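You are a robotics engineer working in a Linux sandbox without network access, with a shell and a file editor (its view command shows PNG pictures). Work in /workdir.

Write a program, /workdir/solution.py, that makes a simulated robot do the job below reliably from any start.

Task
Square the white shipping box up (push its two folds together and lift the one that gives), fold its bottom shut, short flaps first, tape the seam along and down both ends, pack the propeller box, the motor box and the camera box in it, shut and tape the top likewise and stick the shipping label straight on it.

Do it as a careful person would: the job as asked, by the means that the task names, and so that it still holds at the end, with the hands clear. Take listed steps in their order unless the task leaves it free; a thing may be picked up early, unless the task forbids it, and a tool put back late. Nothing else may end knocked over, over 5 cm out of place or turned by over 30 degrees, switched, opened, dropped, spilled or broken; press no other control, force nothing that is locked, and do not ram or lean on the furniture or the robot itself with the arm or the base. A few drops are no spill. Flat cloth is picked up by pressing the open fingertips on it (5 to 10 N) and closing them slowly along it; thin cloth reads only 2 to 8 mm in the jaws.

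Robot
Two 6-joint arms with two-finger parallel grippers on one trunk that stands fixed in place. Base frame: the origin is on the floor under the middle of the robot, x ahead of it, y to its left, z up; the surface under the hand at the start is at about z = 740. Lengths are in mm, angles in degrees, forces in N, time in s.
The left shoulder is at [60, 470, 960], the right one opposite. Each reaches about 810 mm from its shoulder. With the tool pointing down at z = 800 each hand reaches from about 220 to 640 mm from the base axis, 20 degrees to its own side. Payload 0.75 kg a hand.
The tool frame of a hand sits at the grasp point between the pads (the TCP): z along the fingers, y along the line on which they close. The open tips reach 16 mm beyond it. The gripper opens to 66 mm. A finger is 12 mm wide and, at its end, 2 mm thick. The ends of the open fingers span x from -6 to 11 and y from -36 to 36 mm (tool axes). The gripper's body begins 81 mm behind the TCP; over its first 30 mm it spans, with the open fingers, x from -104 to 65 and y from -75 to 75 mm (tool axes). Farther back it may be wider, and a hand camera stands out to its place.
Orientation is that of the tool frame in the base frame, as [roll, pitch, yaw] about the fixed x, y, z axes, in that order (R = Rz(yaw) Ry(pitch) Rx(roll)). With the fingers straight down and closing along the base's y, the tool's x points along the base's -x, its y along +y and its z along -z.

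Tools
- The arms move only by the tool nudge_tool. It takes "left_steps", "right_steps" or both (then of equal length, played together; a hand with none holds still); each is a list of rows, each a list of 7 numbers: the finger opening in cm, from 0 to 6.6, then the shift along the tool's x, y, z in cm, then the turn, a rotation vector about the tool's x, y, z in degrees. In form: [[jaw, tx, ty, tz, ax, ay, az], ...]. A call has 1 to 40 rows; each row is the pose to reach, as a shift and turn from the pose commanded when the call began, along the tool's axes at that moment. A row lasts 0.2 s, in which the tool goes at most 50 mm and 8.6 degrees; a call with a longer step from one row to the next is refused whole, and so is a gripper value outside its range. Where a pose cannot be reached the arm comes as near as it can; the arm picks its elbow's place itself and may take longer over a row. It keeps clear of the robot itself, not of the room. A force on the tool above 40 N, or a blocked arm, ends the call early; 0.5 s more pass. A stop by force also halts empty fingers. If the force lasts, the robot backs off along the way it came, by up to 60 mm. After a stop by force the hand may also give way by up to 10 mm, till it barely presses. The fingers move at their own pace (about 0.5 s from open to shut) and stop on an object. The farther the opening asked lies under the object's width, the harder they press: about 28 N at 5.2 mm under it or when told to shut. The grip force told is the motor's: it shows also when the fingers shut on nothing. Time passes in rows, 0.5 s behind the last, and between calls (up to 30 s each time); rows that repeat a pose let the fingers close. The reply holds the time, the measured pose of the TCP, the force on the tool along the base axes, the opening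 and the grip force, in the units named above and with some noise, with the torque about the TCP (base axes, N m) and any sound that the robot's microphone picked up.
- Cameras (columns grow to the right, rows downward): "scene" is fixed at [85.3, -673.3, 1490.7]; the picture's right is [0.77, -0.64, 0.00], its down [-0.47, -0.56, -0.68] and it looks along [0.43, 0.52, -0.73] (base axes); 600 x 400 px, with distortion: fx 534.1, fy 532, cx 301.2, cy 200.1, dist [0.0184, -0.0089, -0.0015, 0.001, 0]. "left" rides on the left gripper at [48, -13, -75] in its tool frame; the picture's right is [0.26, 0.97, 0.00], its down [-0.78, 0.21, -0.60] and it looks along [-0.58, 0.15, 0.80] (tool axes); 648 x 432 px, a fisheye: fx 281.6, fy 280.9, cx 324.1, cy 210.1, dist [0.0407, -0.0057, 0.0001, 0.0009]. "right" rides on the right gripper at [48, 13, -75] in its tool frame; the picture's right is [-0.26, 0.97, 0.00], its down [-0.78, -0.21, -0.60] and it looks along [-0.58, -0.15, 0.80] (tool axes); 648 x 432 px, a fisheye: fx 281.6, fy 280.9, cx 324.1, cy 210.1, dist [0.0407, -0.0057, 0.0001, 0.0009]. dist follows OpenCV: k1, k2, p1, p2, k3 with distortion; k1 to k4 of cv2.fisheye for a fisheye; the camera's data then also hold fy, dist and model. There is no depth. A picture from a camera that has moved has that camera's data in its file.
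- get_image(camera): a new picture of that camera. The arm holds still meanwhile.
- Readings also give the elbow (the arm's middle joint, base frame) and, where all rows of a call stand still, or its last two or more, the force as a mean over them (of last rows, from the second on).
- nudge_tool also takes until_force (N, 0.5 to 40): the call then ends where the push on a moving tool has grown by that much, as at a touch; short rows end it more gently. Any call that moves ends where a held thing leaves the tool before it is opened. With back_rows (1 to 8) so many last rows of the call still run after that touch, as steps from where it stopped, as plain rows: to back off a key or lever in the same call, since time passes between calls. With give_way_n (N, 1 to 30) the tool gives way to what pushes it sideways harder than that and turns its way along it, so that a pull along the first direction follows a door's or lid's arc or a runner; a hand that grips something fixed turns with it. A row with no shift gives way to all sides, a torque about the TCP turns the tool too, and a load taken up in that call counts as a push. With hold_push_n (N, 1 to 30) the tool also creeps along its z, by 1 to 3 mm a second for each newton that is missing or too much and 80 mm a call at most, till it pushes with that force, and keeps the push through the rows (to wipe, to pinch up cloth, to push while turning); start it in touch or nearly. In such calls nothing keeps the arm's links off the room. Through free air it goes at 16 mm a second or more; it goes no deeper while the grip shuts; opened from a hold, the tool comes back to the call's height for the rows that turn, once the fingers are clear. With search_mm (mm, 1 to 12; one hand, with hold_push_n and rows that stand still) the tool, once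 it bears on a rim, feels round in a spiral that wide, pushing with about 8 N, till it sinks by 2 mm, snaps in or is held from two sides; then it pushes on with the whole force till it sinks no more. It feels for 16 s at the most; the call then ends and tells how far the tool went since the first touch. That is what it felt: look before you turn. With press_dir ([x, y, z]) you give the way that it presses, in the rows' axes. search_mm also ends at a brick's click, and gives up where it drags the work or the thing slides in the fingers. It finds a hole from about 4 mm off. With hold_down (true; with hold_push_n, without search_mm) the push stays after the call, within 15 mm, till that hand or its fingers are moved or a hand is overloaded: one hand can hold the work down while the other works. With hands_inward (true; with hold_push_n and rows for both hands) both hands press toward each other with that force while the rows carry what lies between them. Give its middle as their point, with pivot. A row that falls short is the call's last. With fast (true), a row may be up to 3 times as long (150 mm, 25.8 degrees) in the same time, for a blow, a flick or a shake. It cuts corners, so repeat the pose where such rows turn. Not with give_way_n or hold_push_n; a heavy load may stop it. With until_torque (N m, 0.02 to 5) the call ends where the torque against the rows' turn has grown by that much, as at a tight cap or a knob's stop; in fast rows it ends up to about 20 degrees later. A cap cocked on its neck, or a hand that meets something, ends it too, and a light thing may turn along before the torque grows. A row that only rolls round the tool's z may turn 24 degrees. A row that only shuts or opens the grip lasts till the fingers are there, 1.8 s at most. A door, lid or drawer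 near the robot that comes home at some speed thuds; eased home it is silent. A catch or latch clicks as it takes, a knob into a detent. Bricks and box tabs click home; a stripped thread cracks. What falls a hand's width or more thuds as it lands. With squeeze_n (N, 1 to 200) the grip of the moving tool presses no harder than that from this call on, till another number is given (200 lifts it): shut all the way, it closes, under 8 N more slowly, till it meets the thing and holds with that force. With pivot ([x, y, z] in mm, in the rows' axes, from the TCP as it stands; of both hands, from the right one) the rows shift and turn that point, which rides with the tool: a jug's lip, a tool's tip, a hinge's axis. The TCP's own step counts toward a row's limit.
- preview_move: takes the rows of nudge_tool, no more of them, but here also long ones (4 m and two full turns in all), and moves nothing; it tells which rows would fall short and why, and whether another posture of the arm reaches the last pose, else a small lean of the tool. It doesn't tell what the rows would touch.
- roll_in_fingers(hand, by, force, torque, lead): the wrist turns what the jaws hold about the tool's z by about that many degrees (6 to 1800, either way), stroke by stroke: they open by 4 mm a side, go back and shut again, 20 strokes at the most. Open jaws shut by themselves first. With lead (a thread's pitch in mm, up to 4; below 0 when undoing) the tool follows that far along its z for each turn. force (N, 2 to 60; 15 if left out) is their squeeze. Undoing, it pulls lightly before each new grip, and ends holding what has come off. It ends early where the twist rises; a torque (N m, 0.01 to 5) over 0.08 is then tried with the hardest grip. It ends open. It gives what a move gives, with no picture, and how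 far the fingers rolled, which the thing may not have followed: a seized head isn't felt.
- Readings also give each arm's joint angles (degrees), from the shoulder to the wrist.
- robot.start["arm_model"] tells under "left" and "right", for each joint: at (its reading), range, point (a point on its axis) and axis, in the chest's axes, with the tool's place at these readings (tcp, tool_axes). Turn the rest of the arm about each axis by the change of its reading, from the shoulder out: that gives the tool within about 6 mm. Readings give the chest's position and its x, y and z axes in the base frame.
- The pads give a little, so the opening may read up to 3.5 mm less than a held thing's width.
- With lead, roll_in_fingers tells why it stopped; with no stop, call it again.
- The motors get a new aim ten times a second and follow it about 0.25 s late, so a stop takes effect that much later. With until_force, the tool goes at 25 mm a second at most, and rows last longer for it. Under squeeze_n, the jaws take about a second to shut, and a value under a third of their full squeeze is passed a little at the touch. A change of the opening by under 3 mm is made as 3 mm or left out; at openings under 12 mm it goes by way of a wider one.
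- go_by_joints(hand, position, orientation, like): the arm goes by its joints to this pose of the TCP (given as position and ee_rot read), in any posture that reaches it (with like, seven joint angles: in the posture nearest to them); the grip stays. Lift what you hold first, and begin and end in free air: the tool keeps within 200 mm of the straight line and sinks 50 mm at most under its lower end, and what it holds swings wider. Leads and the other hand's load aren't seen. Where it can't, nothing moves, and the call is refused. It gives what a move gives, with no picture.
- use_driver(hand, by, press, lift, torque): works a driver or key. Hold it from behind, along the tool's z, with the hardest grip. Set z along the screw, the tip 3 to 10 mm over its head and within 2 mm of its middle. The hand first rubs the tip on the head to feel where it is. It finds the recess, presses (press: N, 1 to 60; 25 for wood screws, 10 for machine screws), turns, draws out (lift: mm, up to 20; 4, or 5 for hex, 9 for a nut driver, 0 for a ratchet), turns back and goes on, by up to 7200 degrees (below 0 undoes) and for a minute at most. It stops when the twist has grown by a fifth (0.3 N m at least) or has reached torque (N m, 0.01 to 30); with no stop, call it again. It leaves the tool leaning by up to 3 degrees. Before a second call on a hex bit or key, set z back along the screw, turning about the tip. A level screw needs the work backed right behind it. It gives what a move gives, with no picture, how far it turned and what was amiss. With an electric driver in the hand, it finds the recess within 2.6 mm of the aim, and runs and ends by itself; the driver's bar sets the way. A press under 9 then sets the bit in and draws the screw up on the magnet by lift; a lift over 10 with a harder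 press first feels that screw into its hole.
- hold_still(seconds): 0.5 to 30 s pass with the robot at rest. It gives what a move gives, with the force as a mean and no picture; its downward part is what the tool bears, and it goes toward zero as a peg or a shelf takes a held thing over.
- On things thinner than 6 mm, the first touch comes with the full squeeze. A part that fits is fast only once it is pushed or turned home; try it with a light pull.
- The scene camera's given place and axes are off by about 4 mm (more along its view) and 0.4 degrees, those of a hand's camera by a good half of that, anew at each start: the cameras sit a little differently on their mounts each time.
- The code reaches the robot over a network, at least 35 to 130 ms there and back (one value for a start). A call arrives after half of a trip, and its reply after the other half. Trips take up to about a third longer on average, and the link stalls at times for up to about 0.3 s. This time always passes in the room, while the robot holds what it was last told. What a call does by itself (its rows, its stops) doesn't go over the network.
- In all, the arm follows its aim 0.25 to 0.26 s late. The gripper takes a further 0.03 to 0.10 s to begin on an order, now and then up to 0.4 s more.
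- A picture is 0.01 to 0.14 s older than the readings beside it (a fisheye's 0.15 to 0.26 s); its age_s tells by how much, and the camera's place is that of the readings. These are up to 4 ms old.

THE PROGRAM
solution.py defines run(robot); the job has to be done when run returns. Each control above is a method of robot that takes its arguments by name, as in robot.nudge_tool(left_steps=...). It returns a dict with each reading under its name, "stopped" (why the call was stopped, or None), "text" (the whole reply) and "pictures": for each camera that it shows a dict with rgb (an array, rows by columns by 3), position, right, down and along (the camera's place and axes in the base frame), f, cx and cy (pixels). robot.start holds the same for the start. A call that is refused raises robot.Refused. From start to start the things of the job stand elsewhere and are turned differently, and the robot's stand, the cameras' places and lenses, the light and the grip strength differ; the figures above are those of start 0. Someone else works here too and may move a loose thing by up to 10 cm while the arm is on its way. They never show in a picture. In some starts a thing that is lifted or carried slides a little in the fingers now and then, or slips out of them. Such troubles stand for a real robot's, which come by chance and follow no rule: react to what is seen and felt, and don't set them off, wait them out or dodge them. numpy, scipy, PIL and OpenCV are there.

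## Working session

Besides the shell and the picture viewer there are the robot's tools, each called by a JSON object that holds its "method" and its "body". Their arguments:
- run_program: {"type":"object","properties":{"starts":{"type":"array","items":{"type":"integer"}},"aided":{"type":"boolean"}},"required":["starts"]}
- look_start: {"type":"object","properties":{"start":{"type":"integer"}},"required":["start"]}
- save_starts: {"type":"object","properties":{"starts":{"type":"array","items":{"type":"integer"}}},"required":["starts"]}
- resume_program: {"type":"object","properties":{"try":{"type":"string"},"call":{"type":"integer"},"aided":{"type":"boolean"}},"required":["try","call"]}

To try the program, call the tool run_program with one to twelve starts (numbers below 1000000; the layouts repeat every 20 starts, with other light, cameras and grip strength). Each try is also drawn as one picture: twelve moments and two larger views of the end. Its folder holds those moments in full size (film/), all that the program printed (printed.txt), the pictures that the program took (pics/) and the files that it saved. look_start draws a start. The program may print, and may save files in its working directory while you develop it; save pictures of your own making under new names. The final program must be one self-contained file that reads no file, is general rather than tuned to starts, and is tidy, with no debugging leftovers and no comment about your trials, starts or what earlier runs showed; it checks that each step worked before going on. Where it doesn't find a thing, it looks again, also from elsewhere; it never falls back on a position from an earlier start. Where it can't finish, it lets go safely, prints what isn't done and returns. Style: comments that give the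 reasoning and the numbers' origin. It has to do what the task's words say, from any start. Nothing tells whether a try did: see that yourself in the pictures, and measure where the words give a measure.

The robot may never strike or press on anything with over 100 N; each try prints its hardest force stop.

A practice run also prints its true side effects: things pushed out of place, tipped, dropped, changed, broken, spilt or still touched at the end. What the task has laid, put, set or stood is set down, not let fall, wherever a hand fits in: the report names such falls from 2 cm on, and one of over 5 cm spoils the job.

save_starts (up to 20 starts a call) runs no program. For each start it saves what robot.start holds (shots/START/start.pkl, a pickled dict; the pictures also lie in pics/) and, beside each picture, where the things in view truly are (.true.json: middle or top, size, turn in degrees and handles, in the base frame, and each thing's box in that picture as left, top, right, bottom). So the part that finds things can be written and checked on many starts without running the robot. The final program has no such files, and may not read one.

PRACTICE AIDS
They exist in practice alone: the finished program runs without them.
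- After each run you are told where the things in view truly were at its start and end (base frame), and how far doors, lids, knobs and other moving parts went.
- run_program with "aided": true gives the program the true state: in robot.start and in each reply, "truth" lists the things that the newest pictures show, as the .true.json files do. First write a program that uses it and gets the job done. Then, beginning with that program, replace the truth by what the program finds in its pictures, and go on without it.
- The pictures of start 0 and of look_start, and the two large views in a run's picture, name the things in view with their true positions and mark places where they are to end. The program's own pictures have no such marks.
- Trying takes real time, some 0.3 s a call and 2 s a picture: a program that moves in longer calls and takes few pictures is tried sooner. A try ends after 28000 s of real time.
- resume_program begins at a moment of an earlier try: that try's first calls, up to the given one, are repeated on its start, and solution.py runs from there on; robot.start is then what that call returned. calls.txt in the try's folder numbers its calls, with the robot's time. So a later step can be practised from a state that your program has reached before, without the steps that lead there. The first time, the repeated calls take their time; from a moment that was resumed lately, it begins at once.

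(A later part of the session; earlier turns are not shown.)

View /workdir/runs/114_start47/film.png

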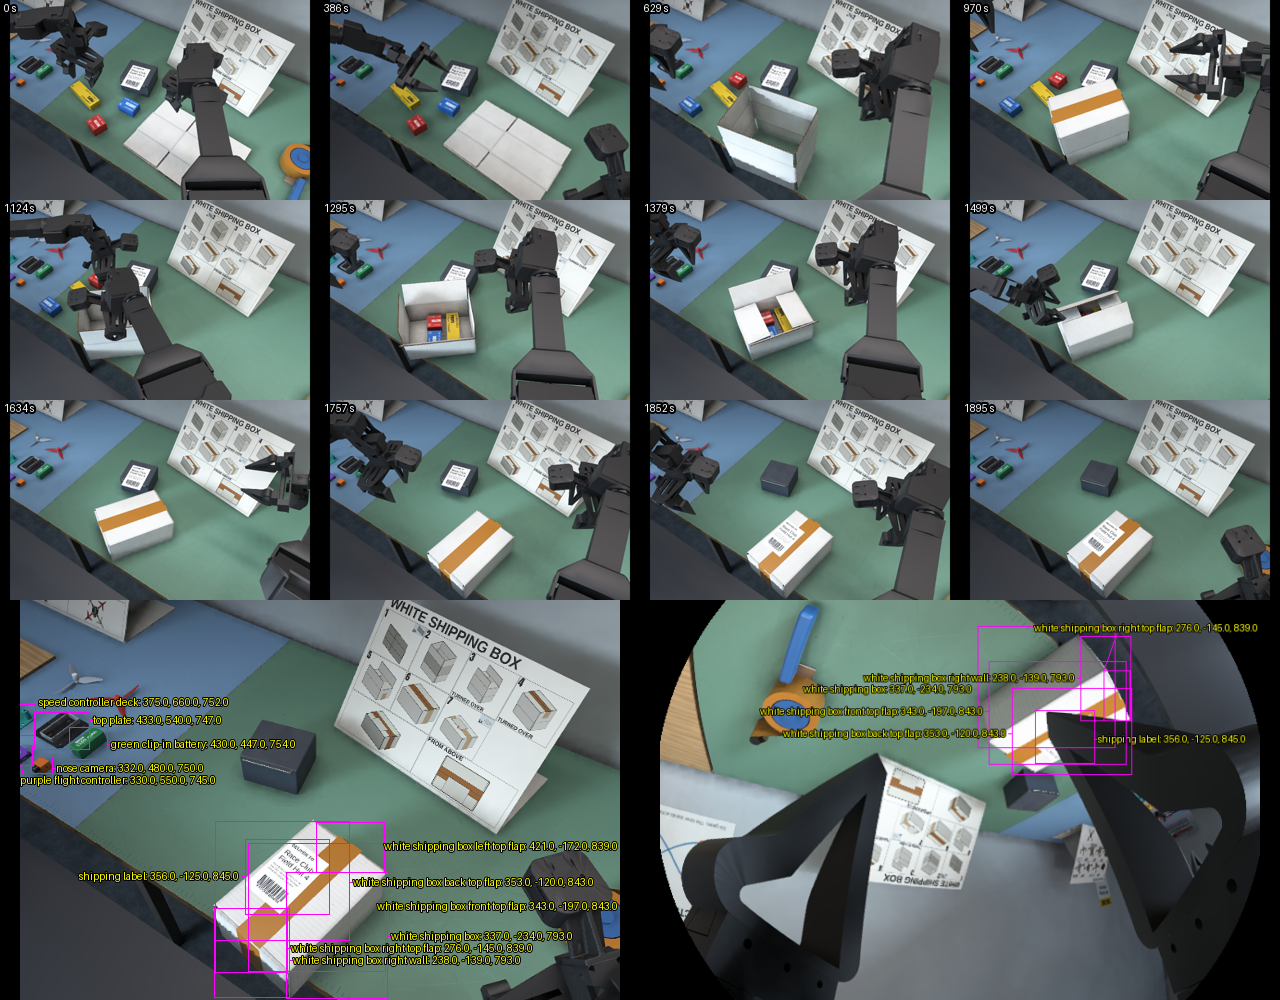

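```bash
cd /workdir && cat final/6acts.py
```

```text
# ---------------------------------------------------------------------------------------------------------------
# Actions. Each gives orders to `bot`, the real one or a rehearsal of it. Its last arguments are the ways in which
# it can be done. Without a target, one that moves the box is rehearsed no farther than its setting out.
# Side +1 is the left hand's, side -1 the right hand's.

# A hand that has nothing to do waits here, high and far out, with its camera toward the work.
REST = {"left": pose([250, 400, 1080], axes_zx(lean(-50, 25), -rz(-50) @ X)),
        "right": pose([270, -470, 1080], axes_zx(lean(50, 25), -rz(50) @ X))}


def both(function, *arguments):
    return {"left": function(1, *arguments), "right": function(-1, *arguments)}


def pick(bot, thing, hand, grasp, skew=0):
    """Takes a thing from the table. `grasp` is the tool's pose in the thing's frame. Jaws set `skew` turn it as they shut."""
    def above(height):
        T = thing.frame() @ grasp
        return {hand: pose(T[:3, 3] + height * Z, rz(skew) @ T[:3, :3])}

    bot.jaws(**{hand: min(OPEN, thing.width + 18 + abs(skew))})
    bot.travel(**{other(hand): REST[other(hand)]})
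    bot.arrive(thing, **above(75))
    for height in (45, 0):
        bot.move(**above(height), step=10)
        bot.settle(hand)
    lifted = [above(0)[hand] @ inv(grasp) @ T @ grasp for T in thing.ascent(grasp)]
    bot.grip(**{hand: 0})
    bot.hold(hand, thing, grasp)
    bot.move(**{hand: lifted}, step=12, turn=4)


def put(bot, thing, hand, grasp, place):
    """Lays the thing down with its frame at `place`. For the last few mm the arm no longer bears its weight."""
    grasp = bot.hold(hand, thing, grasp)
    *low, near, high = (place @ T for T in thing.ascent(grasp))
    bot.travel(**{hand: high @ grasp})
    grasp = bot.hold(hand, thing, grasp)
    bot.move(**{hand: near @ grasp}, step=12)
    bot.settle(hand)
    bot.move(**{hand: [T @ grasp for T in low[::-1]]}, step=10, turn=4)
    bot.release(hand)
    bot.move(**{hand: place @ grasp}, step=3)
    bot.grip(**{hand: min(OPEN, thing.width + 18)})
    bot.move(**{hand: shifted(place @ grasp, 70 * Z)}, step=12)


def slide(bot, box, target, left_way, right_way):
    """Slides the flat box over the table between the fingertips. Each way begins with their place along the fold.

    The left hand, which has far to reach, leans with shut fingers; the right one's stand upright and keep the fold down.
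    """
    def at_fold(side, ground, out, height):
        if side > 0:
            along, slant, azimuth, spin = left_way
            point = [along, LONG / 2 + 3 + 3 * cos(spin) + out, height + 1.5]
            return ground @ tip_at(point, lean(azimuth, slant), -rz(azimuth + spin) @ X, 3.5 + 5.5 * cos(spin))
        along, slant, facing = right_way
        point = [along, -LONG / 2 - SHORT * cos(box.corner) - out, SHORT * sin(max(box.corner - 4, 0)) + height]
        return ground @ tip_at(point, lean(90, slant), -facing * Y, 3.5 - 5.5 * facing)

    start, end = box.ground(), (target or box).ground()
    bot.jaws(left=0, right=OPEN)
    bot.arrive(box, **both(at_fold, start, 10, 50))
    bot.move(**both(at_fold, start, 10, 8), step=10)
    bot.settle(*HANDS, tolerance=1.5)
    bot.move(**both(lambda side: [at_fold(side, start, out, -0.5) for out in (10, 0)]), step=3)
    way = [blend(start, end, s) for s in (0, 0, *np.linspace(0, 1, 7))]
    across = way[5][:3, :3] @ unit([left_way[0] - right_way[0], LONG + SHORT, 0])
    bot.move(**both(lambda side: [at_fold(side, ground, 0, -0.5) for ground in way]), step=8, turn=2,
             push=both(lambda side: -6 * side * across - Z))
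    for ground in way[4::2]:
        bot.sweep(moved(ground @ inv(start), box.balls()))
    bot.move(**both(lambda side: [at_fold(side, end, 8, height) for height in (2, 20)]), step=5)
    bot.move(**both(at_fold, end, 10, 60))


def open_up(bot, box):
    """Pushes the folds together and lifts the right one, which gives, along its arc till the box is square.

    A push above or below a fold's crease keeps the box shut. So each fingertip, 11 mm wide, is pressed on the table and
    leans till its leading corner is at the crease, 3 and 7 mm up. As the left wall rises, the left hand leans out of its way.
    """
    ground = box.ground()

    def left(corner, out=0, height=-1):
        slant = np.interp(corner, [20, 80], [17, 52])
        return ground @ tip_at([0, LONG / 2 + 11 * cos(slant) + 3 * sin(corner) + out, height], lean(-90, slant), Y, 9)

    def right(corner, out=0, height=-1):
        radius, slant = np.interp(corner, [0, 30, 60], [SHORT, SHORT - 2, SHORT - 10]), np.interp(corner, [10, 40], [37, 28])
        y = -LONG / 2 - radius * cos(corner) - CARD * sin(corner) - out
        return ground @ tip_at([0, y, height + 11 * sin(slant) + radius * sin(corner)], lean(90, slant), -Y, -2)

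    def swing(first, last, **how):
        corners = np.linspace(first, last, int((last - first) / 4) + 2)
        bot.move(left=[left(corner) for corner in corners], right=[right(corner) for corner in corners], **how)

    def pushing(force, *down):
        return both(lambda side: -force * side * ground[:3, 1] - down[side < 0] * Z)

    bot.jaws(left=OPEN, right=OPEN)
    bot.arrive(box, left=left(0, 13, 45), right=right(0, 13, 45))
    bot.move(left=left(0, 12, 6), right=right(0, 12, 6), step=10)
    bot.settle(*HANDS, tolerance=1.5)
    bot.move(left=[left(0, 9), left(0)], right=[right(0, 9), right(0)], step=3, push=pushing(0, 5, 3))
    bot.move(left=[left(0)] * 3, right=[right(0)] * 3, push=pushing(21, 5, 3))
    swing(0, 10, push=pushing(21, 5, 0))
    swing(10, 26, push=pushing(12, 3, 0))
    swing(26, 92, wait=10)
    for corner in (10, 50, 92):
        bot.sweep(box.at(corner=corner).balls())
    bot.move(right=[right(corner) for corner in range(88, 20, -4)] + [right(24, 25), right(24, 25, 60)])
    bot.move(left=left(92, 10, 60), step=12)


def stand_up(bot, box, target, facing):
    """Scoops up the upper bottom flap, pinches it, and turns the box bottom up in the air; dragged, it would fall flat."""
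    rise, half = CARD + SHORT * sin(box.corner), LONG_HINGE + FLAP
    far_edge = box.ground() @ pose([half, -SHORT / 2 * cos(box.corner), 0])

    def at_flap(edge, tipped, slant, opening):
        """The lower pad, 28 mm from its end, is at the flap's edge while the box is tipped about `edge`."""
        R = axes_zx(lean(0, slant), -facing * Y)
        return edge @ pose(ry(tipped) @ [-2 * half, 0, rise + 2 * (opening == 0)] - R @ [3.5, facing * opening / 2, -12], R)

    scoop = at_flap(far_edge, 0, 45, OPEN)
    bot.jaws(right=OPEN)
    bot.travel(left=REST["left"])
    bot.arrive(box, right=shifted(scoop, far_edge[:3, :3] @ [-38, 0, 20]))
    bot.settle("right", tolerance=2)
    bot.move(right=[shifted(scoop, far_edge[:3, :3] @ [-10, 0, 0])] + [at_flap(far_edge, a, 45 + a / 3, OPEN) for a in range(0, 26, 3)], step=6)
    bot.jaws(right=0)
    bot.move(right=at_flap(far_edge, 32, 58, 0), wait=3)
    end = target.ground() @ pose([-CARD - SHORT / 2 * sin(box.corner), 0, 0]) if target else far_edge
    way = [(shifted(blend(far_edge, end, s), 25 * Z), 32 + 58 * s) for s in np.linspace(0, bool(target), 8)]
    bot.move(right=[at_flap(edge, a, 90 - a, 0) for edge, a in way], step=10)
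    for edge, a in way[::2]:
        bot.sweep(moved(edge @ pose(R=ry(a)) @ inv(far_edge), box.balls()))
    if target:
        down = shifted(at_flap(end, 90, 0, 0), -Z)
        bot.move(right=down, step=5)
        bot.grip(right=40)
        bot.move(right=shifted(down, 60 * Z))


def carry(bot, box, target, bend, slants):
    """Carries the box by its upright short flaps. By turning them it bends the corners to `bend` on the way, if given."""
    def at_flap(side, rim, corner, lift):
        R = rz(corner - 90)
        return rim @ pose(side * (LONG / 2 * Y + R @ (CARD / 2 * Y)) + (45 + lift) * Z, R @ axes_zx(lean(0, slants[side < 0]), -X))

    start, end = box.rim(), (target or box).rim()
    way = [(blend(start, end, s), box.corner) for s in np.linspace(0, 1, 7)]
    if bend:
        way += [(end, corner) for corner in (*np.linspace(box.corner, bend, 14), *[bend] * 4, *np.linspace(bend, target.corner, 8))]
    bot.jaws(left=40, right=40)
    bot.arrive(box, **both(at_flap, *way[0], 56))
    bot.settle(*HANDS, tolerance=2)
    bot.move(**both(at_flap, *way[0], 0), step=12)
    bot.grip(left=0, right=0)
    bot.move(**both(at_flap, *way[0], 12), step=6)
    bot.move(**both(lambda side: [at_flap(side, rim, corner, 12) for rim, corner in way]), step=20)
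    for rim, corner in way[3::3]:
        bot.sweep(box.at(*rim[:2, 3], heading(rim[:, 0]), corner).balls())
    bot.move(**both(at_flap, *way[-1], -1), step=4)
    bot.grip(left=36, right=36)
    bot.move(**both(at_flap, *way[-1], 56), step=15)


def crease(bot, box, opening, slants):
    """Folds the short flaps in and pinches each against its wall. Bent that far, they spring back to about level."""
    rim = box.rim()

    def astride(side, inward, height):
        """The inner fingertip's place, from the flap's hinge, while the jaws are open."""
        point = [20, side * (LONG / 2 - inward + OPEN / 2), SHORT_HINGE - LONG_HINGE + height]
        return rim @ tip_at(point, lean(0, slants[side < 0]), -X)

    def arc(side):
        return [astride(side, 52 * sin(a) - np.interp(a, [0, 60, 90], [20, 8, 6]), 52 * cos(a) + CARD * sin(a)) for a in np.arange(0, 91, 7.5)]

    inward = (OPEN + opening) / 2 - CARD
    bot.jaws(left=OPEN, right=OPEN)
    bot.arrive(box, **both(astride, -32, 90))
    bot.settle(*HANDS, tolerance=2)
    bot.move(**both(astride, -32, 55))
    bot.move(**both(arc))
    bot.move(**both(astride, inward, -38), step=8)
    bot.grip(left=opening, right=opening)
    bot.move(**both(astride, inward, -38), wait=4)
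    bot.grip(left=OPEN, right=OPEN)
    bot.move(**both(astride, inward, 90), step=15)


def fold(bot, box, swings):
    """Folds both long flaps down at once, so that the pushes cancel. They spring back half way."""
    rim = box.rim()

    def on_flap(side, a, out=0):
        off = np.interp(a, [-35, 0, 60, 90], [11, 8, 6, CARD]) + out
        point = [side * (SHORT / 2 - 60 * sin(a) + off * cos(a)), 0, 60 * cos(a) + off * sin(a)]
        azimuth = 90 + 90 * side + swings[side < 0]
        return rim @ tip_at(point, lean(azimuth, np.interp(a, [-35, 0, 90], [52, 42, 52])), -rz(azimuth) @ X, 0)

    def against(side, a):
        return rim[:3, :3] @ vec(-side * cos(a), 0, -sin(a)) * np.interp(a, [-30, 0, 30, 90], [0, 4, 7, 9])

    first = min(0, *box.flaps.value[2:])
    bot.jaws(left=0, right=0)
    bot.arrive(box, **both(on_flap, first, 24))
    bot.settle(*HANDS, tolerance=2)
    bot.move(**both(on_flap, first, 3))
    for last in (20, 55, 86):
        bot.move(**both(lambda side: [on_flap(side, a) for a in np.linspace(first, last, 7)]), push=both(against, last), wait=3)
        first = last
    bot.move(**both(lambda side: [on_flap(side, a) for a in range(80, 19, -10)] + [on_flap(side, 20, 20)]))


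# The jaws hold the handle next to the roll, near the gun's centre of weight. To reach both ends of the box they have
# to lean toward its head; the plain grasp serves only to move the gun about.
GUN_GRASP, PLAIN_GUN_GRASP = pose([-44, -17, 4], axes_zx(lean(0, 35), X)), pose([-40, -17, 4], axes_zx(-Z, -X))


def topple(bot, gun, slant, spin):
    """Pushes over a gun that stands on edge, so that it lies on its plate. It tips by itself after 25 degrees.

    Pushed level, it only slides; so the fingertip rises with it on an arc about the plate's lower edge.
    """
    azimuth = heading(-gun.frame()[:3, 2])
    edge = pose([*apply(gun.frame(), [35, 7, -26])[:2], TABLE], rz(azimuth))

    def at_roll(angle, out=0, up=0):
        return edge @ tip_at(ry(angle) @ [-52 - out, 0, 82] + up * Z, lean(0, slant), rz(spin) @ X)

    bot.jaws(right=0)
    bot.travel(left=REST["left"], right=at_roll(0, 22, 60))
    bot.move(right=[at_roll(0, 22)] + [at_roll(angle) for angle in range(0, 51, 10)] + [at_roll(50, up=60)], step=6)


def heave(bot, gun, target, along, facing, slant, drag):
    """Raises the gun by the handle till it hangs, and lays it down as `target`. It turns between the pads meanwhile, so it
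    can change sides. The head is dragged by `drag` if the arm does not reach over it.

    The pads' friction holds the hanging gun some 15 degrees off plumb. It has to lean the new way before it touches down.
    """
    def at_handle(lying, angle, slant=0, drag=0, up=0):
        frame = lying.frame()
        R = rz(heading(frame[:, 0])) @ ry(-slant) @ axes_zx(-Z, facing * np.sign(frame[2, 2]) * X)
        T = frame @ lying.raised(angle, drag * (1 - cos(angle)))
        bot.sweep(moved(T, gun.own_balls))
        return pose(apply(T, [along, -17, 0]) + up * Z - R @ [3.5, 0, 8], R)

    bot.jaws(right=44)
    bot.travel(left=REST["left"])
    bot.arrive(gun, right=at_handle(gun, 0, slant, up=75))
    bot.settle("right")
    bot.move(right=at_handle(gun, 0, slant), step=10)
    bot.grip(right=0)
    bot.move(right=[at_handle(gun, 75 * s, slant * (1 - s), drag, 40 * (s == 1)) for s in np.linspace(0.1, 1, 10)], step=15)
    if target:
        bot.bear("right", gun, inv(gun.frame() @ gun.raised(75)) @ at_handle(gun, 75))
        bot.travel(right=at_handle(target, 75, up=40))
        bot.move(right=at_handle(target, 75, 42, up=40))
        bot.release("right")
        bot.move(right=[at_handle(target, 75 * s, 20 + 22 * s) for s in np.linspace(1, 0, 10)], step=15)
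        bot.grip(right=44)
        bot.move(right=at_handle(target, 0, 20, up=70), step=12)


def tape(bot, box, gun, steepest, swing):
    """Rolls the tape up one end, along the seam and down the other end, while the left hand keeps the flaps shut.

    Tape sticks where the roller presses with some 6 N. The gun is always drawn, never pushed, or it would jam.
    """
    rim = box.rim()

    def roller(y, z, pitch):
        """At pitch 0 the handle points up; with more it leans the way that the gun goes."""
        return rim @ pose([0, y, z], np.column_stack([-Z, -Y, -X]) @ rz(pitch)) @ pose(-gun.tip) @ grasp

    def roller_at():
        return apply(inv(rim) @ bot.pose("right") @ inv(grasp), gun.tip)

    def roll(rows):
        """Each row holds the roller's axis (y, z), the gun's pitch, the push (y, z) and the length of a step."""
        for y, z, pitch, push_y, push_z, step in rows:
            bot.move(right=roller(y, z, pitch), push={"right": rim[:3, :3] @ [0, push_y, push_z]}, step=step, turn=3, wait=int(abs(push_y) > 6))

    def along_wall(side, first, last):
        """Feels for an end wall and rolls along it, harder each time until tape is heard to rip off the roll."""
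        for push in (8, 9.5, 11):
            roll([(side * 132, *first, 0, 0, 4), (side * 121, *first, -side * 7, 0, 4)])
            inside = roller_at()[1] - side * 5
            roll([(inside, *first, -side * push, 0, 4)])
            bot.listen()
            roll([(inside, *last, -side * push, -side * 3, 4)])
            if bot.heard("rip"):
                return
            roll([(side * 132, *last, 0, 0, 5)])

    def on_seam(height):
        return rim @ tip_at([0, 85, height], lean(-90, 38), Y, -2)

    def beside_seam(height):
        return rim @ tip_at([62, 10, height], lean(180 + swing, 48), rz(swing) @ X, -2)

    def checked_grasp():
        held = bot.hold("right", gun, GUN_GRASP)
        if (np.array(gap(held, GUN_GRASP)) > [12, 13]).any():
            raise Hindered("the tape gun has slid in the fingers")
        return held

    grasp = checked_grasp()
    bot.jaws(left=62)
    bot.arrive(box, left=on_seam(85))
    bot.move(left=on_seam(62))
    bot.settle("left")
    bot.move(left=on_seam(25), step=8, push={"left": -14 * Z})
    bot.jaws(left=40)
    bot.move(left=on_seam(CARD), step=5, push={"left": -20 * Z})
    bot.travel(right=roller(-150, -42, -10))
    grasp = checked_grasp()
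    bot.move(right=roller(-150, -42, -10))
    bot.settle("right")
    along_wall(-1, (-42, -10), (0, -5))
    roll([(-120, 16, 8, 5, 0, 4), (-110, 16, 15, 2, -2, 4), (-105, 12, 17, 3, -7, 4), (-62, 12, 20, 3, -7, 5)])
    # The tape now holds the flaps, and the left hand clears the seam. It goes on holding the box down.
    bot.move(left=on_seam(30), step=8)
    bot.jaws(left=30)
    bot.move(left=beside_seam(40))
    bot.move(left=beside_seam(CARD), step=8, push={"left": -20 * Z})
    # The gun rocks in the jaws by 4 degrees either way. So the roller rides 5 mm higher on the lid than is read, and
    # once it has dropped over the far edge, which is felt for, it hangs 10 mm lower and farther out.
    roll([(85, 11, 25, 3, -8, 6), (104, 8, 55, 2, -8, 6)])
    level = roller_at()[2]
    for y in range(108, 144, 4):
        roll([(y, 8, 55, 0, -8, 2)])
        if roller_at()[2] < level - 5:
            break
    along_wall(1, (-2, steepest), (-48, steepest))
    # Drawn away from the box, the tape tightens over the blade and is cut.
    roll([(132, -48, steepest, 0, 0, 5), (130, -20, steepest, 0, 0, 3), (134, 30, 45, 0, 0, 5), (134, 110, 25, 0, 0, 8)])
    bot.move(left=beside_seam(40), step=12)


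def clasp(frame, half, roll, tilt, swing, slant, out=0):
    """Both hands on opposite walls. The left one's open fingers roll the box, the right one's shut fingers are its pivot.

    Shut fingers form a wedge. Unless they meet the wall at 37 degrees or more, their side touches it and twists the box.
    """
    slant = max(slant, np.degrees(np.arcsin(sin(37) / cos(swing))))
    left = tip_at([half + out + 5.5 * abs(sin(tilt)), 0, 0], [-cos(tilt), 0, -sin(tilt)], [-sin(tilt), 0, cos(tilt)])
    return {"left": frame @ pose(R=rx(roll)) @ left, "right": frame @ tip_at([-half - out - 3, 0, 0], lean(swing, slant), -Z)}


def squeezed(bot, clasps, force, **how):
    """Moves through the clasps while the hands press toward each other."""
    across = unit(apply(clasps[-1]["left"], [3.5, 0, 16]) - apply(clasps[-1]["right"], [3.5, 0, 16]))
    bot.move(**{h: [poses[h] for poses in clasps] for h in HANDS}, push=both(lambda side: -side * force * across), **how)


def take_between(bot, box, *hold):
    bot.jaws(left=OPEN, right=0)
    bot.arrive(box, **clasp(*hold, 25))
    bot.settle(*HANDS)
    bot.move(**clasp(*hold), step=5)
    squeezed(bot, [clasp(*hold)] * 3, 15)


def set_down(bot, frame, *hold):
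    lowered = clasp(shifted(frame, -3 * Z), *hold)
    squeezed(bot, [lowered], 15, step=4)
    squeezed(bot, [lowered] * 3, 0)
    bot.move(**clasp(frame, *hold, 25), step=6)


# Here the box turns clear of the table and of the robot's plate, and both arms reach it with level hands.
TURNING_PLACE = pose([315, 15, 995], rz(48))


def flip(bot, box, target, tilt, swing):
    """Turns the box over between the hands, which hold the long walls 86 mm from the shut bottom."""
    half, start = SHORT / 2 + CARD, box.rim() @ pose(-82 * Z)

    def way(frame, roll, tilt, shares):
        """From the table straight up, then over to the turning place."""
        frames = [shifted(blend(frame, TURNING_PLACE, s * s), (s - s * s) * (TURNING_PLACE - frame)[2, 3] * Z) for s in shares]
        for T in frames[::2]:
            bot.sweep(moved(T @ pose(R=rx(roll)) @ inv(start), box.balls()))
        return [clasp(T, half, roll, tilt * (1 - s * s), swing + (-30 - swing) * s, 45 + 15 * s) for T, s in zip(frames, shares)]

    take_between(bot, box, start, half, 0, tilt, swing, 45)
    squeezed(bot, way(start, 0, tilt, np.linspace(0.1, 1, 7)), 15, step=10, turn=4)
    if target:
        end = target.ground() @ pose(86 * Z)
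        squeezed(bot, [clasp(TURNING_PLACE, half, -roll, 0, -30, 60) for roll in range(6, 181, 6)], 15)
        squeezed(bot, way(end, -180, -35, np.linspace(1, 0.12, 7)), 15, step=15, turn=4)
        set_down(bot, end, half, -180, -35, swing, 45)


def shove(bot, box, target, turn, tilt, swing):
    """Carries the box between the hands, by its long walls or (turn 90) by its ends, once its flaps give no hold."""
    # Flared flaps would be in the way of hands at the long walls.
    turn = 90 if box.flaps.value.min() < -10 else turn
    start, end = (b.rim() @ pose(-28 * Z, rz(turn)) for b in (box, target or box))
    hold = (LONG / 2 if turn else SHORT / 2) + CARD, 0, tilt, swing, 45
    take_between(bot, box, start, *hold)
    way = [shifted(blend(start, end, s), 9 * Z) for s in np.linspace(0, 1, 7)]
    squeezed(bot, [clasp(way[0], *hold)], 15, step=5)
    squeezed(bot, [clasp(T, *hold) for T in way], 15, step=15)
    for T in way[2::2]:
        bot.sweep(moved(T @ inv(start), box.balls()))
    set_down(bot, end, *hold)


def flare(bot, box, slants):
    """Bends the long top flaps outward, where they stay at some 30 degrees: between upright ones no hand fits in."""
    rim = box.rim()

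    def astride(side, x, height):
        return rim @ tip_at([side * (x + OPEN / 2), 0, height + 2], lean(-90 * side, slants[side < 0]), side * Y)

    def swing(first, last, force):
        angles = np.linspace(first, last, 6)
        bot.move(**both(lambda side: [astride(side, SHORT / 2 + 55 * sin(a), 55 * cos(a)) for a in angles]),
                 push=both(lambda side: rim[:3, :3] @ vec(side * cos(last), 0, -sin(last)) * force), wait=2)

    bot.jaws(left=OPEN, right=OPEN)
    bot.arrive(box, **both(astride, 60, 98))
    bot.settle(*HANDS, tolerance=2)
    bot.move(**both(astride, 60, 55), step=12)
    bot.move(**both(astride, 72, 55), step=6)
    swing(0, 34, 8)
    swing(34, 68, 8)
    bot.sweep(box.at(flaps=[0, 0, -70, -70]).balls())
    swing(68, 15, 0)
    bot.move(**both(astride, 85, 98))


def ware_grasp(ware, turn, slant=22, off=None):
    """From above, across the ware's width; as given, it is the grasp for packing."""
    point = [ware.slot[4] if off is None else off, 0, ware.size[2] / 2 - 3]
    return pose(R=rz(turn)) @ pose(point, axes_zx(lean(0, slant), -X))


def stow(bot, box, ware):
    """Sets the ware in the left hand down in its slot."""
    x, y, turn, roll, _ = ware.slot

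    def above(height):
        # High up the left arm does not reach the far end, so the ware goes there as it sinks.
        place = [x, np.interp(height, [120, 180], [y, 24]), 2 * CARD + ware.size[2] / 2 + height]
        return box.ground() @ pose(place, rx(-roll) @ rz(turn - 90 * round(heading(grasp[:, 2]) / 90))) @ grasp

    grasp = bot.hold("left", ware, ware_grasp(ware, 0))
    bot.arrive(box, left=above(180))
    grasp = bot.hold("left", ware, grasp)
    bot.move(left=[above(180), above(120), above(100)], step=12)
    bot.settle("left")
    bot.move(left=above(3 + ware.width / 2 * sin(roll)), step=8)
    bot.release("left")
    bot.grip(left=ware.width + 10)
    bot.move(left=[above(120), above(180)], step=15)


def label_grasp(skew, bend):
    """The fingertips are 14 mm in from the free end. They point `skew` off the label's length and `bend` down against it."""
    R = ry(bend) @ rz(skew) @ axes_zx(X, -Y)
    return pose(vec(-43, -0.3 * skew, 0) - R @ [3.5, 0, 16], R)


def peel(bot, label, skew):
    """Pinches the label's free end and peels it off upward. It then hangs 15 degrees below the fingers' line."""
    def at_label(back, *shift):
        return label.frame() @ shifted(label_grasp(skew, 18), shift) @ pose(-back * Z)

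    bot.jaws(left=24)
    bot.travel(right=REST["right"])
    bot.arrive(label, left=at_label(35, 0, 0, 0))
    for back in (25, 0):
        bot.move(left=at_label(back, 0, 0, 0), step=5)
        bot.settle("left")
    bot.grip(left=0)
    bot.move(left=[at_label(0, x, 0, z) for x, z in ((0, 12), (3, 30), (10, 55), (20, 85), (20, 130))], step=4)
    bot.hold("left", label, label_grasp(skew, -15))


LABEL_X = 32.0    # on the lid's half at +x; its edge stays 8 mm from the lid's


def stick(bot, box, label, skew, swing):
    """Sets the label's far end on the lid and lowers the rest about it; the right hand holds it down and rubs it on."""
    lid = box.rim() @ pose([LABEL_X, 0, 5.5], rz(-90))

    def lowered(angle, dip, back=0, up=0):
        """The label's line slopes by `angle` down to its far end, the fingers' line by `dip`."""
        root = pose(vec(57 - 100 * cos(angle) - back, 0, 100 * sin(angle) + up), ry(dip + 15))
        return lid @ root @ pose([43, 0, 0]) @ grasp

    def pressing(x, height):
        return lid @ tip_at([x, 0, height], lean(180 + swing, 25), rz(swing) @ X)

    def press(x):
        bot.move(right=pressing(x, 15), step=10)
        bot.move(right=pressing(x, -1), step=4, push={"right": -8 * Z})

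    grasp = bot.hold("left", label, label_grasp(skew, -15))
    bot.jaws(right=50)
    bot.arrive(box, left=lowered(36, 20, up=40), right=pressing(95, 50))
    # The pinched end is stiff for 24 mm beyond the fingertips. Pressed onto the lid, it is levered against the lower
    # finger and sticks there for good; so the fingers stay flat and stop 11 mm above the lid.
    for angle in (36, 30, 22, 14, 8):
        bot.move(left=lowered(angle, np.interp(angle, [8, 36], [26, 20])), step=4)
        bot.settle("left")
    bot.move(left=lowered(4.5, 26), step=2)
    bot.release("left")
    press(20)
    bot.jaws(left=12)
    bot.move(left=[lowered(4.5, 26, 1)] * 3 + [lowered(2, 31, 3), lowered(2, 31, 52, 1)], step=3)
    bot.move(left=lowered(2, 31, 77, 57))
    for last, x in zip((20, 48, -10, -30), (48, -10, -30, -50)):
        bot.move(right=pressing(last, 15), step=6)
        press(x)
    bot.move(right=[pressing(-50, 15), pressing(0, 70)], step=10)
```

```bash
cd /workdir && cat final/2bot.py final/7look.py
```

```text
# A joint comes to rest short of its command: by its friction in the way it last turned, and by what its soft
# drive yields to a torque. Both were measured on the arms (degrees; degrees per N m).
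FRICTION = vec(0.15, 0.5, 0.42, 0.19, 0.26, 0.2)
FRICTION_PER_NM = vec(0, 0.088, 0, 0, 0, 0)
YIELD_PER_NM = vec(0.3, 0.205, 0.085, 0.54, 0.25, 1.1)
OPEN = 66.0


def joint_torques(points, axes, at, force, last=5):
    """Torques (N m) that a force at a point puts on the joints up to `last`."""
    torques = np.einsum("ij,ij->i", np.cross(at - points, force), axes) / 1000
    torques[last + 1:] = 0
    return torques


class Arm:
    """One arm. `q` are its joints as read; poses are true ones, corrected by the errors that the pictures showed."""

    def __init__(self, hand):
        self.hand = hand
        # Zero errors of the six joints, then the shift and the tilt of the arm's foot (it dips a little forward).
        self.errors = Unknown([1, 1, 1, 3, 3, 3, 4, 4, 3, 0.3, 0.3], [0] * 9 + [0.1, 0.4])
        self.q = self.told = self.opening = self.cmd = self.goal = self.held = None
        self.way, self.trim, self.push = np.zeros(6), np.zeros(6), np.zeros(3)
        self.jaw = self.jaw_sent = OPEN

    def read(self, reply):
        h = self.hand
        self.told = pose(reply[h + "_position"], Rotation.from_euler("xyz", reply[h + "_ee_rot"], degrees=True).as_matrix())
        self.q = ik(h, self.told, flipped=reply[h + "_joint angles"][5] < 0)
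        self.opening = reply[h + "_finger_gap"]

    def foot(self):
        errors, shoulder = self.errors.value, SHOULDER[self.hand]
        R = rotv([errors[9], errors[10], 0])
        return pose(shoulder + errors[6:9] - R @ shoulder, R)

    def pose_at(self, q):
        return self.foot() @ fk(self.hand, q + self.errors.value[:6])

    def joints_at(self, T):
        return ik(self.hand, inv(self.foot()) @ T) - self.errors.value[:6]

    @property
    def pose(self):
        return self.pose_at(self.q)

    def command(self, q, before, push):
        """The pose to command so that the joints come from `before` to q and press with `push` there."""
        self.way = np.where(np.abs(q - before) > 0.03, np.sign(q - before), self.way)
        T, points, axes = chain(self.hand, q)
        weights = [((points[1] + points[2]) / 2, 0.8, 1), ((points[2] + points[3]) / 2, 0.7, 2), (apply(T, [-12, 0, -110]), 0.9, 5)]
        tip = apply(T, [3.5, 0, 16])
        if self.held:
            weights.append((apply(T @ self.held.in_hand, self.held.middle), self.held.mass, 5))
            tip = apply(T @ self.held.in_hand, self.held.tip)
        torque = sum(joint_torques(points, axes, at, -9.81 * kg * Z, last) for at, kg, last in weights)
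        torque -= joint_torques(points, axes, tip, push)
        friction = FRICTION + FRICTION_PER_NM * np.abs(torque)
        return fk(self.hand, q + self.way * friction - YIELD_PER_NM * torque + self.trim)


def subdivide(starts, paths, step, turn):
    """Cuts the hands' paths alike into pieces of at most `step` mm and `turn` degrees."""
    before, rows = dict(starts), {h: [] for h in paths}
    for k in range(len(next(iter(paths.values())))):
        n = max(int(np.ceil(max(np.array(gap(before[h], paths[h][k])) / [step, turn]) - 1e-3)) for h in paths) or 1
        for h in paths:
            rows[h] += [blend(before[h], paths[h][k], (i + 1) / n) for i in range(n)]
            before[h] = paths[h][k]
    return rows


def as_lists(poses):
    return {h: p if isinstance(p, list) else [p] for h, p in poses.items()}


class Bot:
    """Moves the soft arms to true poses, and presses with them by commanding what the wanted force will bend them."""

    def __init__(self, robot):
        self.robot, self.sounds = robot, []
        self.arms = {h: Arm(h) for h in HANDS}
        self.read(robot.start)

    def read(self, reply):
        self.reply = reply
        self.sounds += [line for line in reply["text"].splitlines() if line.startswith("heard")]
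        for arm in self.arms.values():
            arm.read(reply)

    def listen(self):
        self.sounds = []

    def heard(self, sound):
        return any(sound in line for line in self.sounds)

    def take_over(self, *hands):
        """Rows count from the commanded pose, which no reading tells: command one that holds the arm where it is."""
        for h in hands:
            arm = self.arms[h]
            arm.way, arm.trim = np.zeros(6), np.zeros(6)
            arm.cmd = arm.command(arm.q, arm.q, arm.push)
            try:
                self.read(self.robot.go_by_joints(
                    hand=h, position=arm.cmd[:3, 3].tolist(), like=np.insert(arm.q * MIRROR[h], 2, 0).tolist(),
                    orientation=Rotation.from_matrix(arm.cmd[:3, :3]).as_euler("xyz", degrees=True).tolist()))
            except self.robot.Refused:
                arm.cmd = arm.told
            arm.goal = arm.pose

    def send(self, commands, wait):
        """Plays commanded poses and then `wait` rows at rest. Gives the reason if the robot stopped on the way."""
        rows = subdivide({h: self.arms[h].cmd for h in commands}, commands, 49, 8.5)
        rows = {h: r + r[-1:] * wait for h, r in rows.items()}
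        for first in range(0, len(next(iter(rows.values()))), 40):
            steps = {}
            for h in rows:
                arm, part = self.arms[h], rows[h][first:first + 40]
                shifts = [inv(arm.cmd) @ T for T in part]
                steps[h + "_steps"] = [[arm.jaw / 10, *(D[:3, 3] / 10).tolist(), *logr(D[:3, :3]).tolist()] for D in shifts]
                arm.cmd, arm.jaw_sent = part[-1], arm.jaw
            self.read(self.robot.nudge_tool(**steps))
            stopped = self.reply["stopped"]
            if stopped:
                self.take_over(*rows)
                return stopped
        return None

    def follow(self, joint_rows, push=None, wait=1):
        """Takes the arms through rows of joint angles; `push` is reached within the first three rows.

        The force is reckoned from the motors, and friction alone can trip its stop: then the rest goes at half speed.
        """
        for _ in range(3):
            commands = {}
            for h, rows in joint_rows.items():
                arm, wanted = self.arms[h], np.asarray((push or {}).get(h, np.zeros(3)), float)
                before, commands[h] = arm.q, []
                for k, q in enumerate(rows):
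                    share = min(1.0, (k + 1) / min(3, len(rows)))
                    commands[h].append(arm.command(q, before, arm.push + share * (wanted - arm.push)))
                    before = np.where(np.abs(q - before) > 0.03, q, before)
                arm.goal, arm.push = arm.pose_at(rows[-1]), wanted
            stopped = self.send(commands, wait)
            for arm in self.arms.values():
                if arm.held and arm.opening < arm.held.width - 8:
                    raise Hindered(f"the {arm.held.name} has left the fingers")
            if not stopped:
                return
            k = np.argmin(sum(np.abs(np.array(rows) - self.arms[h].q).sum(axis=1) for h, rows in joint_rows.items()))
            rest = {h: [self.arms[h].q] + rows[k:] for h, rows in joint_rows.items()}
            joint_rows = {h: [q for a, b in zip(rows, rows[1:]) for q in ((a + b) / 2, b)] for h, rows in rest.items()}
        raise Hindered(stopped)

    def move(self, step=25, turn=6, push=None, wait=1, **poses):
        """Moves the hands on straight lines through one pose each, or through lists of as many poses."""
        rows = subdivide({h: self.arms[h].goal for h in poses}, as_lists(poses), step, turn)
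        self.follow({h: [self.arms[h].joints_at(T) for T in rows[h]] for h in rows}, push, wait)

    def settle(self, *hands, tolerance=1.0):
        """In free air: trims the commands until the hands are where they were sent. Straight moves keep the trim."""
        for _ in range(5):
            commands = {}
            for h in hands:
                arm = self.arms[h]
                far, turned = gap(arm.pose, arm.goal)
                if far > tolerance or turned > 0.7 * tolerance:
                    q = arm.joints_at(arm.goal)
                    short = q - arm.q
                    arm.trim = np.clip(arm.trim + np.where(short * arm.way > 0, 0.9, 0.4) * short * (np.abs(short) > 0.03), -2, 2)
                    commands[h] = [arm.command(q, arm.q, arm.push)]
            if not commands:
                return
            if self.send(commands, wait=0):
                raise Hindered("a hand met something")

    def jaws(self, **openings):
        """Sets the openings that the jaws take with the next move."""
        for h, opening in openings.items():
            self.arms[h].jaw = opening

    def grip(self, **openings):
        """Opens or shuts the jaws with the hands still. Card that gives way can stop the call; then it is repeated."""
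        self.jaws(**openings)
        still = {h: [self.arms[h].cmd] for h in openings if openings[h] != self.arms[h].jaw_sent}
        if still and self.send(still, wait=2):
            self.send({h: [self.arms[h].cmd] for h in still}, wait=2)


# ---------------------------------------------------------------------------------------------------------------
# Looking

# Joint angles from which the hand cameras see the whole mat. They are spread over the postures that the job needs,
# so that each joint's zero error shows, and they keep 100 mm above the table.
SURVEY = {
    "left": [(-16, 21, 112, -89, 81, -38), (-21, 12, 104, -67, 60, -105), (-54, 38, 56, -2, 91, -95), (-67, 38, 65, 17, 87, 7),
             (-39, 43, 50, -41, 91, 40), (-84, 55, 46, 63, 96, 125), (-90, 25, 86, 65, 40, 146), (-91, 8, 116, 69, 64, 90),
             (-54, -6, 131, -18, 19, 87)],
    "right": [(-24, -22, 135, 34, 90, -54), (-23, -17, 144, 62, 49, 104), (-5, 16, 114, 60, 84, 70), (60, 48, 41, 5, 80, 136),
              (61, 10, 109, -10, 34, 12), (68, -26, 152, -66, 36, -10), (45, 34, 74, -9, 111, -49), (70, 50, 52, -45, 113, -135),
              (97, 22, 104, -67, 78, -118)]}
OVERVIEW = {"left": [pose([300, 300, 1040], ry(200)), pose([370, 130, 1050], ry(180))],
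            "right": [pose([360, -500, 1040], ry(195)), pose([370, -200, 1060], ry(180))]}
# Until they are found: where things may lie on the table, and where the leaflet may stand at the nearest.
UNSEEN_THINGS = [block([500, 0, 780], [700, 1600, 100]), block([547, -150, 871], [10, 1260, 282], ry(20)), block([800, -150, 870], [410, 1260, 280])]
# A thing counts as seen if the pictures have edges along this share of its outline; chance gives less than half of it.
# With the second share, no better fit is sought.
SEEN, SURE = 0.4, 0.6


class Looker(Mover):
    """Adds the cameras, and with them the knowledge of where the things are."""

    def __init__(self, robot):
        super().__init__(robot)
        self.mounts = {h: inv(arm.told) @ told_pose(robot.start["pictures"][h]) for h, arm in self.arms.items()}
        # How far each camera sits off its given place.
        self.seats = {"scene": Unknown([4, 4, 6, 0.4, 0.4, 0.4]), **{h: Unknown([2, 2, 3.5, 0.25, 0.25, 0.25]) for h in HANDS}}
        self.wares = [Ware("propeller box", (140, 44, 30), YELLOW, (0, -40, 180, 10, 38)),
                      Ware("motor box", (52, 52, 40), RED, (41, 24, 0, 3, 0)),
                      Ware("camera box", (70, 48, 34), BLUE, (-32, 24, 180, 3, 8))]
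        self.box, self.gun, self.label = Box(), Gun(), Label("label")
        self.feeder, self.leaflet = Feeder("label feeder"), Leaflet("leaflet")
        self.mat = self.doubted = None

    def shoot(self, camera):
        picture = self.robot.get_image(camera=camera)["pictures"][camera]
        T, seat, arm = told_pose(picture), self.seats[camera], self.arms.get(camera)
        if arm:
            q = arm.q = ik(camera, T @ inv(self.mounts[camera]))
        # The other arm cannot hide what a hand holds from that hand's camera.
        balls = np.vstack([true_balls(a, a.q, a.opening) for a in ([arm] if arm and arm.held else self.arms.values())])
        if arm:
            return Shot(picture, lambda: arm.pose_at(q) @ self.mounts[camera] @ nudged(seat.value), [arm.errors, seat], balls)
        return Shot(picture, lambda: T @ nudged(seat.value), [seat], balls)

    def others(self, thing):
        return [t for t in self.things if t is not thing]

    def tour(self):
        """Pictures of the whole mat, from all those survey postures that are free."""
        shots = []
        self.travel(**REST)
        for h in HANDS:
            for T in OVERVIEW[h] + [fk(h, q) for q in SURVEY[h]]:
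                if not self.things or self.rehearse(self.space(), 20, lambda bot: bot.travel(**{h: T})).room > 20:
                    self.travel(**{h: T})
                    shots.append(self.shoot(h))
            self.travel(**{h: REST[h]})
        return shots + [self.shoot("scene")]

    def survey(self):
        """Finds all things, and from them the errors of the arms and the cameras."""
        self.fixed, shots = UNSEEN_THINGS, []
        errors = [arm.errors for arm in self.arms.values()] + list(self.seats.values())
        things = [*self.wares, self.box, self.gun, self.label]
        for _ in range(2):
            shots += self.tour()
            rough_fit(shots, self.wares, errors)
            # The boxes, which both hands see, correct the arms so far that the rest can be found.
            for group in (things[:4], things):
                for thing in [thing for thing in (*group, self.leaflet) if thing.met < SURE]:
                    twins = list(seek(shots, thing))
                    for twin in twins:
                        fit(shots, [twin])
                    thing.become(max(twins, key=lambda twin: twin.met))
                fit(shots, group, [self.leaflet], errors)
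            missing = [thing.name for thing in things if thing.met < SEEN]
            if not missing:
                break
        else:
            raise GiveUp("cannot find the " + ", ".join(missing))
        fit(shots, [self.leaflet], things, reaches=WIDE)
        self.feeder.where.expect(self.label.where.value)
        self.things = [*things, self.feeder, self.leaflet]
        cells = np.stack(np.meshgrid(np.arange(100, 900, 10), np.arange(-800, 520, 10), TABLE), axis=3)[:, :, 0]
        kinds = np.array([shot.kind_at(shot.pixels(cells.reshape(-1, 3)).reshape(*cells.shape[:2], 2)) for shot in shots])
        green = (kinds == MAT).sum(axis=0) > 1 + 0.5 * (kinds != UNSEEN).sum(axis=0)
        green = cv2.morphologyEx(green.astype(np.uint8), cv2.MORPH_OPEN, np.ones((4, 4), np.uint8))
        self.mat = cv2.convexHull(cells[green > 0][:, :2].astype(np.float32))
        # Other work, all of it low, lies a hand's width beyond both ends of the mat.
        self.fixed = [block([500, y, TABLE], [1000, 1000, 80]) for y in (self.mat[:, 0, 1].min() - 570, self.mat[:, 0, 1].max() + 570)]

    def inside_mat(self, points):
        """How far inside the mat's edge the outermost point is. The mat ends where the table does."""
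        return min(cv2.pointPolygonTest(self.mat, (float(p[0]), float(p[1])), True) for p in points)

    def viewpoint(self, hand, target, azimuth):
        """A free pose from which the hand's camera looks past the fingers at the target, about toward `azimuth`."""
        space = self.space()
        for elevation, distance, swing, up in itertools.product((48, 60, 75), (430, 370, 310), (0, -20, 20, -45, 45), (1, -1)):
            sight = lean(azimuth + swing, 90 - elevation)
            T = pose(target - distance * sight, axes_zx(sight, np.cross(up * Z, sight)) @ rx(-7)) @ inv(self.mounts[hand])
            if self.rehearse(space, 25, lambda bot: bot.travel(**{hand: T})).room > 25:
                return T
        return REST[hand]

    def views(self, targets, azimuths=(-60, 105)):
        """Pictures from all cameras; each hand looks at its target."""
        self.jaws(**{h: OPEN for h, arm in self.arms.items() if not arm.held})
        self.travel(**{h: self.viewpoint(h, *aim) for h, *aim in zip(HANDS, targets, azimuths)})
        return [self.shoot(camera) for camera in self.seats]

    def look(self, thing, *guesses):
        """Looks at a thing from both sides and takes the state that fits best. Gives the pictures.

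        The guesses are copies of the thing, the likeliest first. Unless one fits well, they are sought all over the mat, at
        last from many more places.
        """
        guesses, others, found = guesses or thing.guesses(), self.others(thing), []
        thing.become(guesses[0])
        shots = self.views([thing.frame()[:3, 3]] * 2)
        # A thing that may have fallen over has many ways to fit by half, and none that fits as well as it did.
        for effort, enough in enumerate((SURE, SURE, 0.3) if thing.stances else (SURE, SEEN, SEEN)):
            shots += self.tour() if effort == 2 else []
            for guess in guesses:
                for twin in seek(shots, guess) if effort else [guess.at()]:
                    fit(shots, [twin], others, reaches=WIDE)
                    found += [(twin, 10 * (guess is guesses[0]))] * int(twin.met > min(enough, SEEN))
            if any(twin.met > enough for twin, _ in found):
                best, _ = max(found, key=lambda pair: self.evidence(shots, pair[0], others) + pair[1])
                thing.become(best)
                return shots
        raise GiveUp(f"cannot find the {thing.name}")

    def evidence(self, shots, guess, others):
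        """Sight lines through the guess count against it where they show the mat, and for it where only it could hide the mat."""
        count = 200 * guess.met
        for shot in shots:
            eye, kind, through = shot.frames()[0][:3, 3], shot.kind[2::4, 2::4].ravel(), shot.covered_by([guess])
            hiding = shot.sight[through & ~shot.covered_by(others) & (kind != MAT) & (kind != UNSEEN) & (shot.sight[:, 2] < 0)]
            count += sum(self.inside_mat([eye + line * (TABLE - eye[2]) / line[2]]) > 0 for line in hiding) - np.sum(through & (kind == MAT))
        return count

    def arrive(self, thing, **poses):
        """Travels up to a thing and checks that it is still there. A small thing's place is measured anew from close by."""
        self.travel(**poses)
        shots = [self.shoot(camera) for camera in (*poses, "scene")]
        guess = thing.at()
        fit(shots if thing is self.box else shots[:1], [guess], self.others(thing))
        far, turned = gap(guess.frame(), thing.frame())
        if thing is self.box:
            # Either sign alone misleads: the hands hide much of the outline, and card in the shade looks as green as the mat.
            suspect = (guess.met < 0.25 or far > 8 or turned > 4) and share(shots, thing.inner_points(), MAT) > 0.04
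            # An alarm is followed by a better look. If that found the box in its place, the alarm is not raised again.
            if suspect and (self.doubted is None or (np.array(gap(self.doubted, thing.frame())) > [7, 3]).any()):
                self.doubted = thing.frame()
                raise Hindered("the shipping box seems to have been moved")
        elif guess.met < SEEN or far > 15:
            raise Hindered(f"the {thing.name} has been moved")
        else:
            thing.become(guess)

    def hold(self, hand, thing, grasp):
        """Checks that the hand holds the thing, and gives the grasp as the hand's camera shows it."""
        self.bear(hand, thing, grasp)
        arm, shot = self.arms[hand], self.shoot(hand)
        if thing is self.label:
            # Its glue keeps it from sliding. It shows only its edge to this camera, but the feeder has to be bare.
            left_behind = thing.at()
            fit([shot], [left_behind])
            if left_behind.met > 0.6:
                thing.set_free()
                raise Hindered("the label is still on its feeder")
            return grasp
        for droop in (0, -12, 12, -24, 24):
            thing.slip.expect([0, 0, 0, 0, droop, 0])
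            fit([shot], [thing], reaches=WIDE)
            if thing.met > 0.5:
                break
        # What seems to be a shift or turn that the jaws forbid is an error of the camera.
        thing.taken_by(arm, nudged(thing.slip.value * [1, 0, 1, 0, 1, 0] * (thing.met > 0.5)) @ thing.in_hand)
        return inv(thing.in_hand)
```

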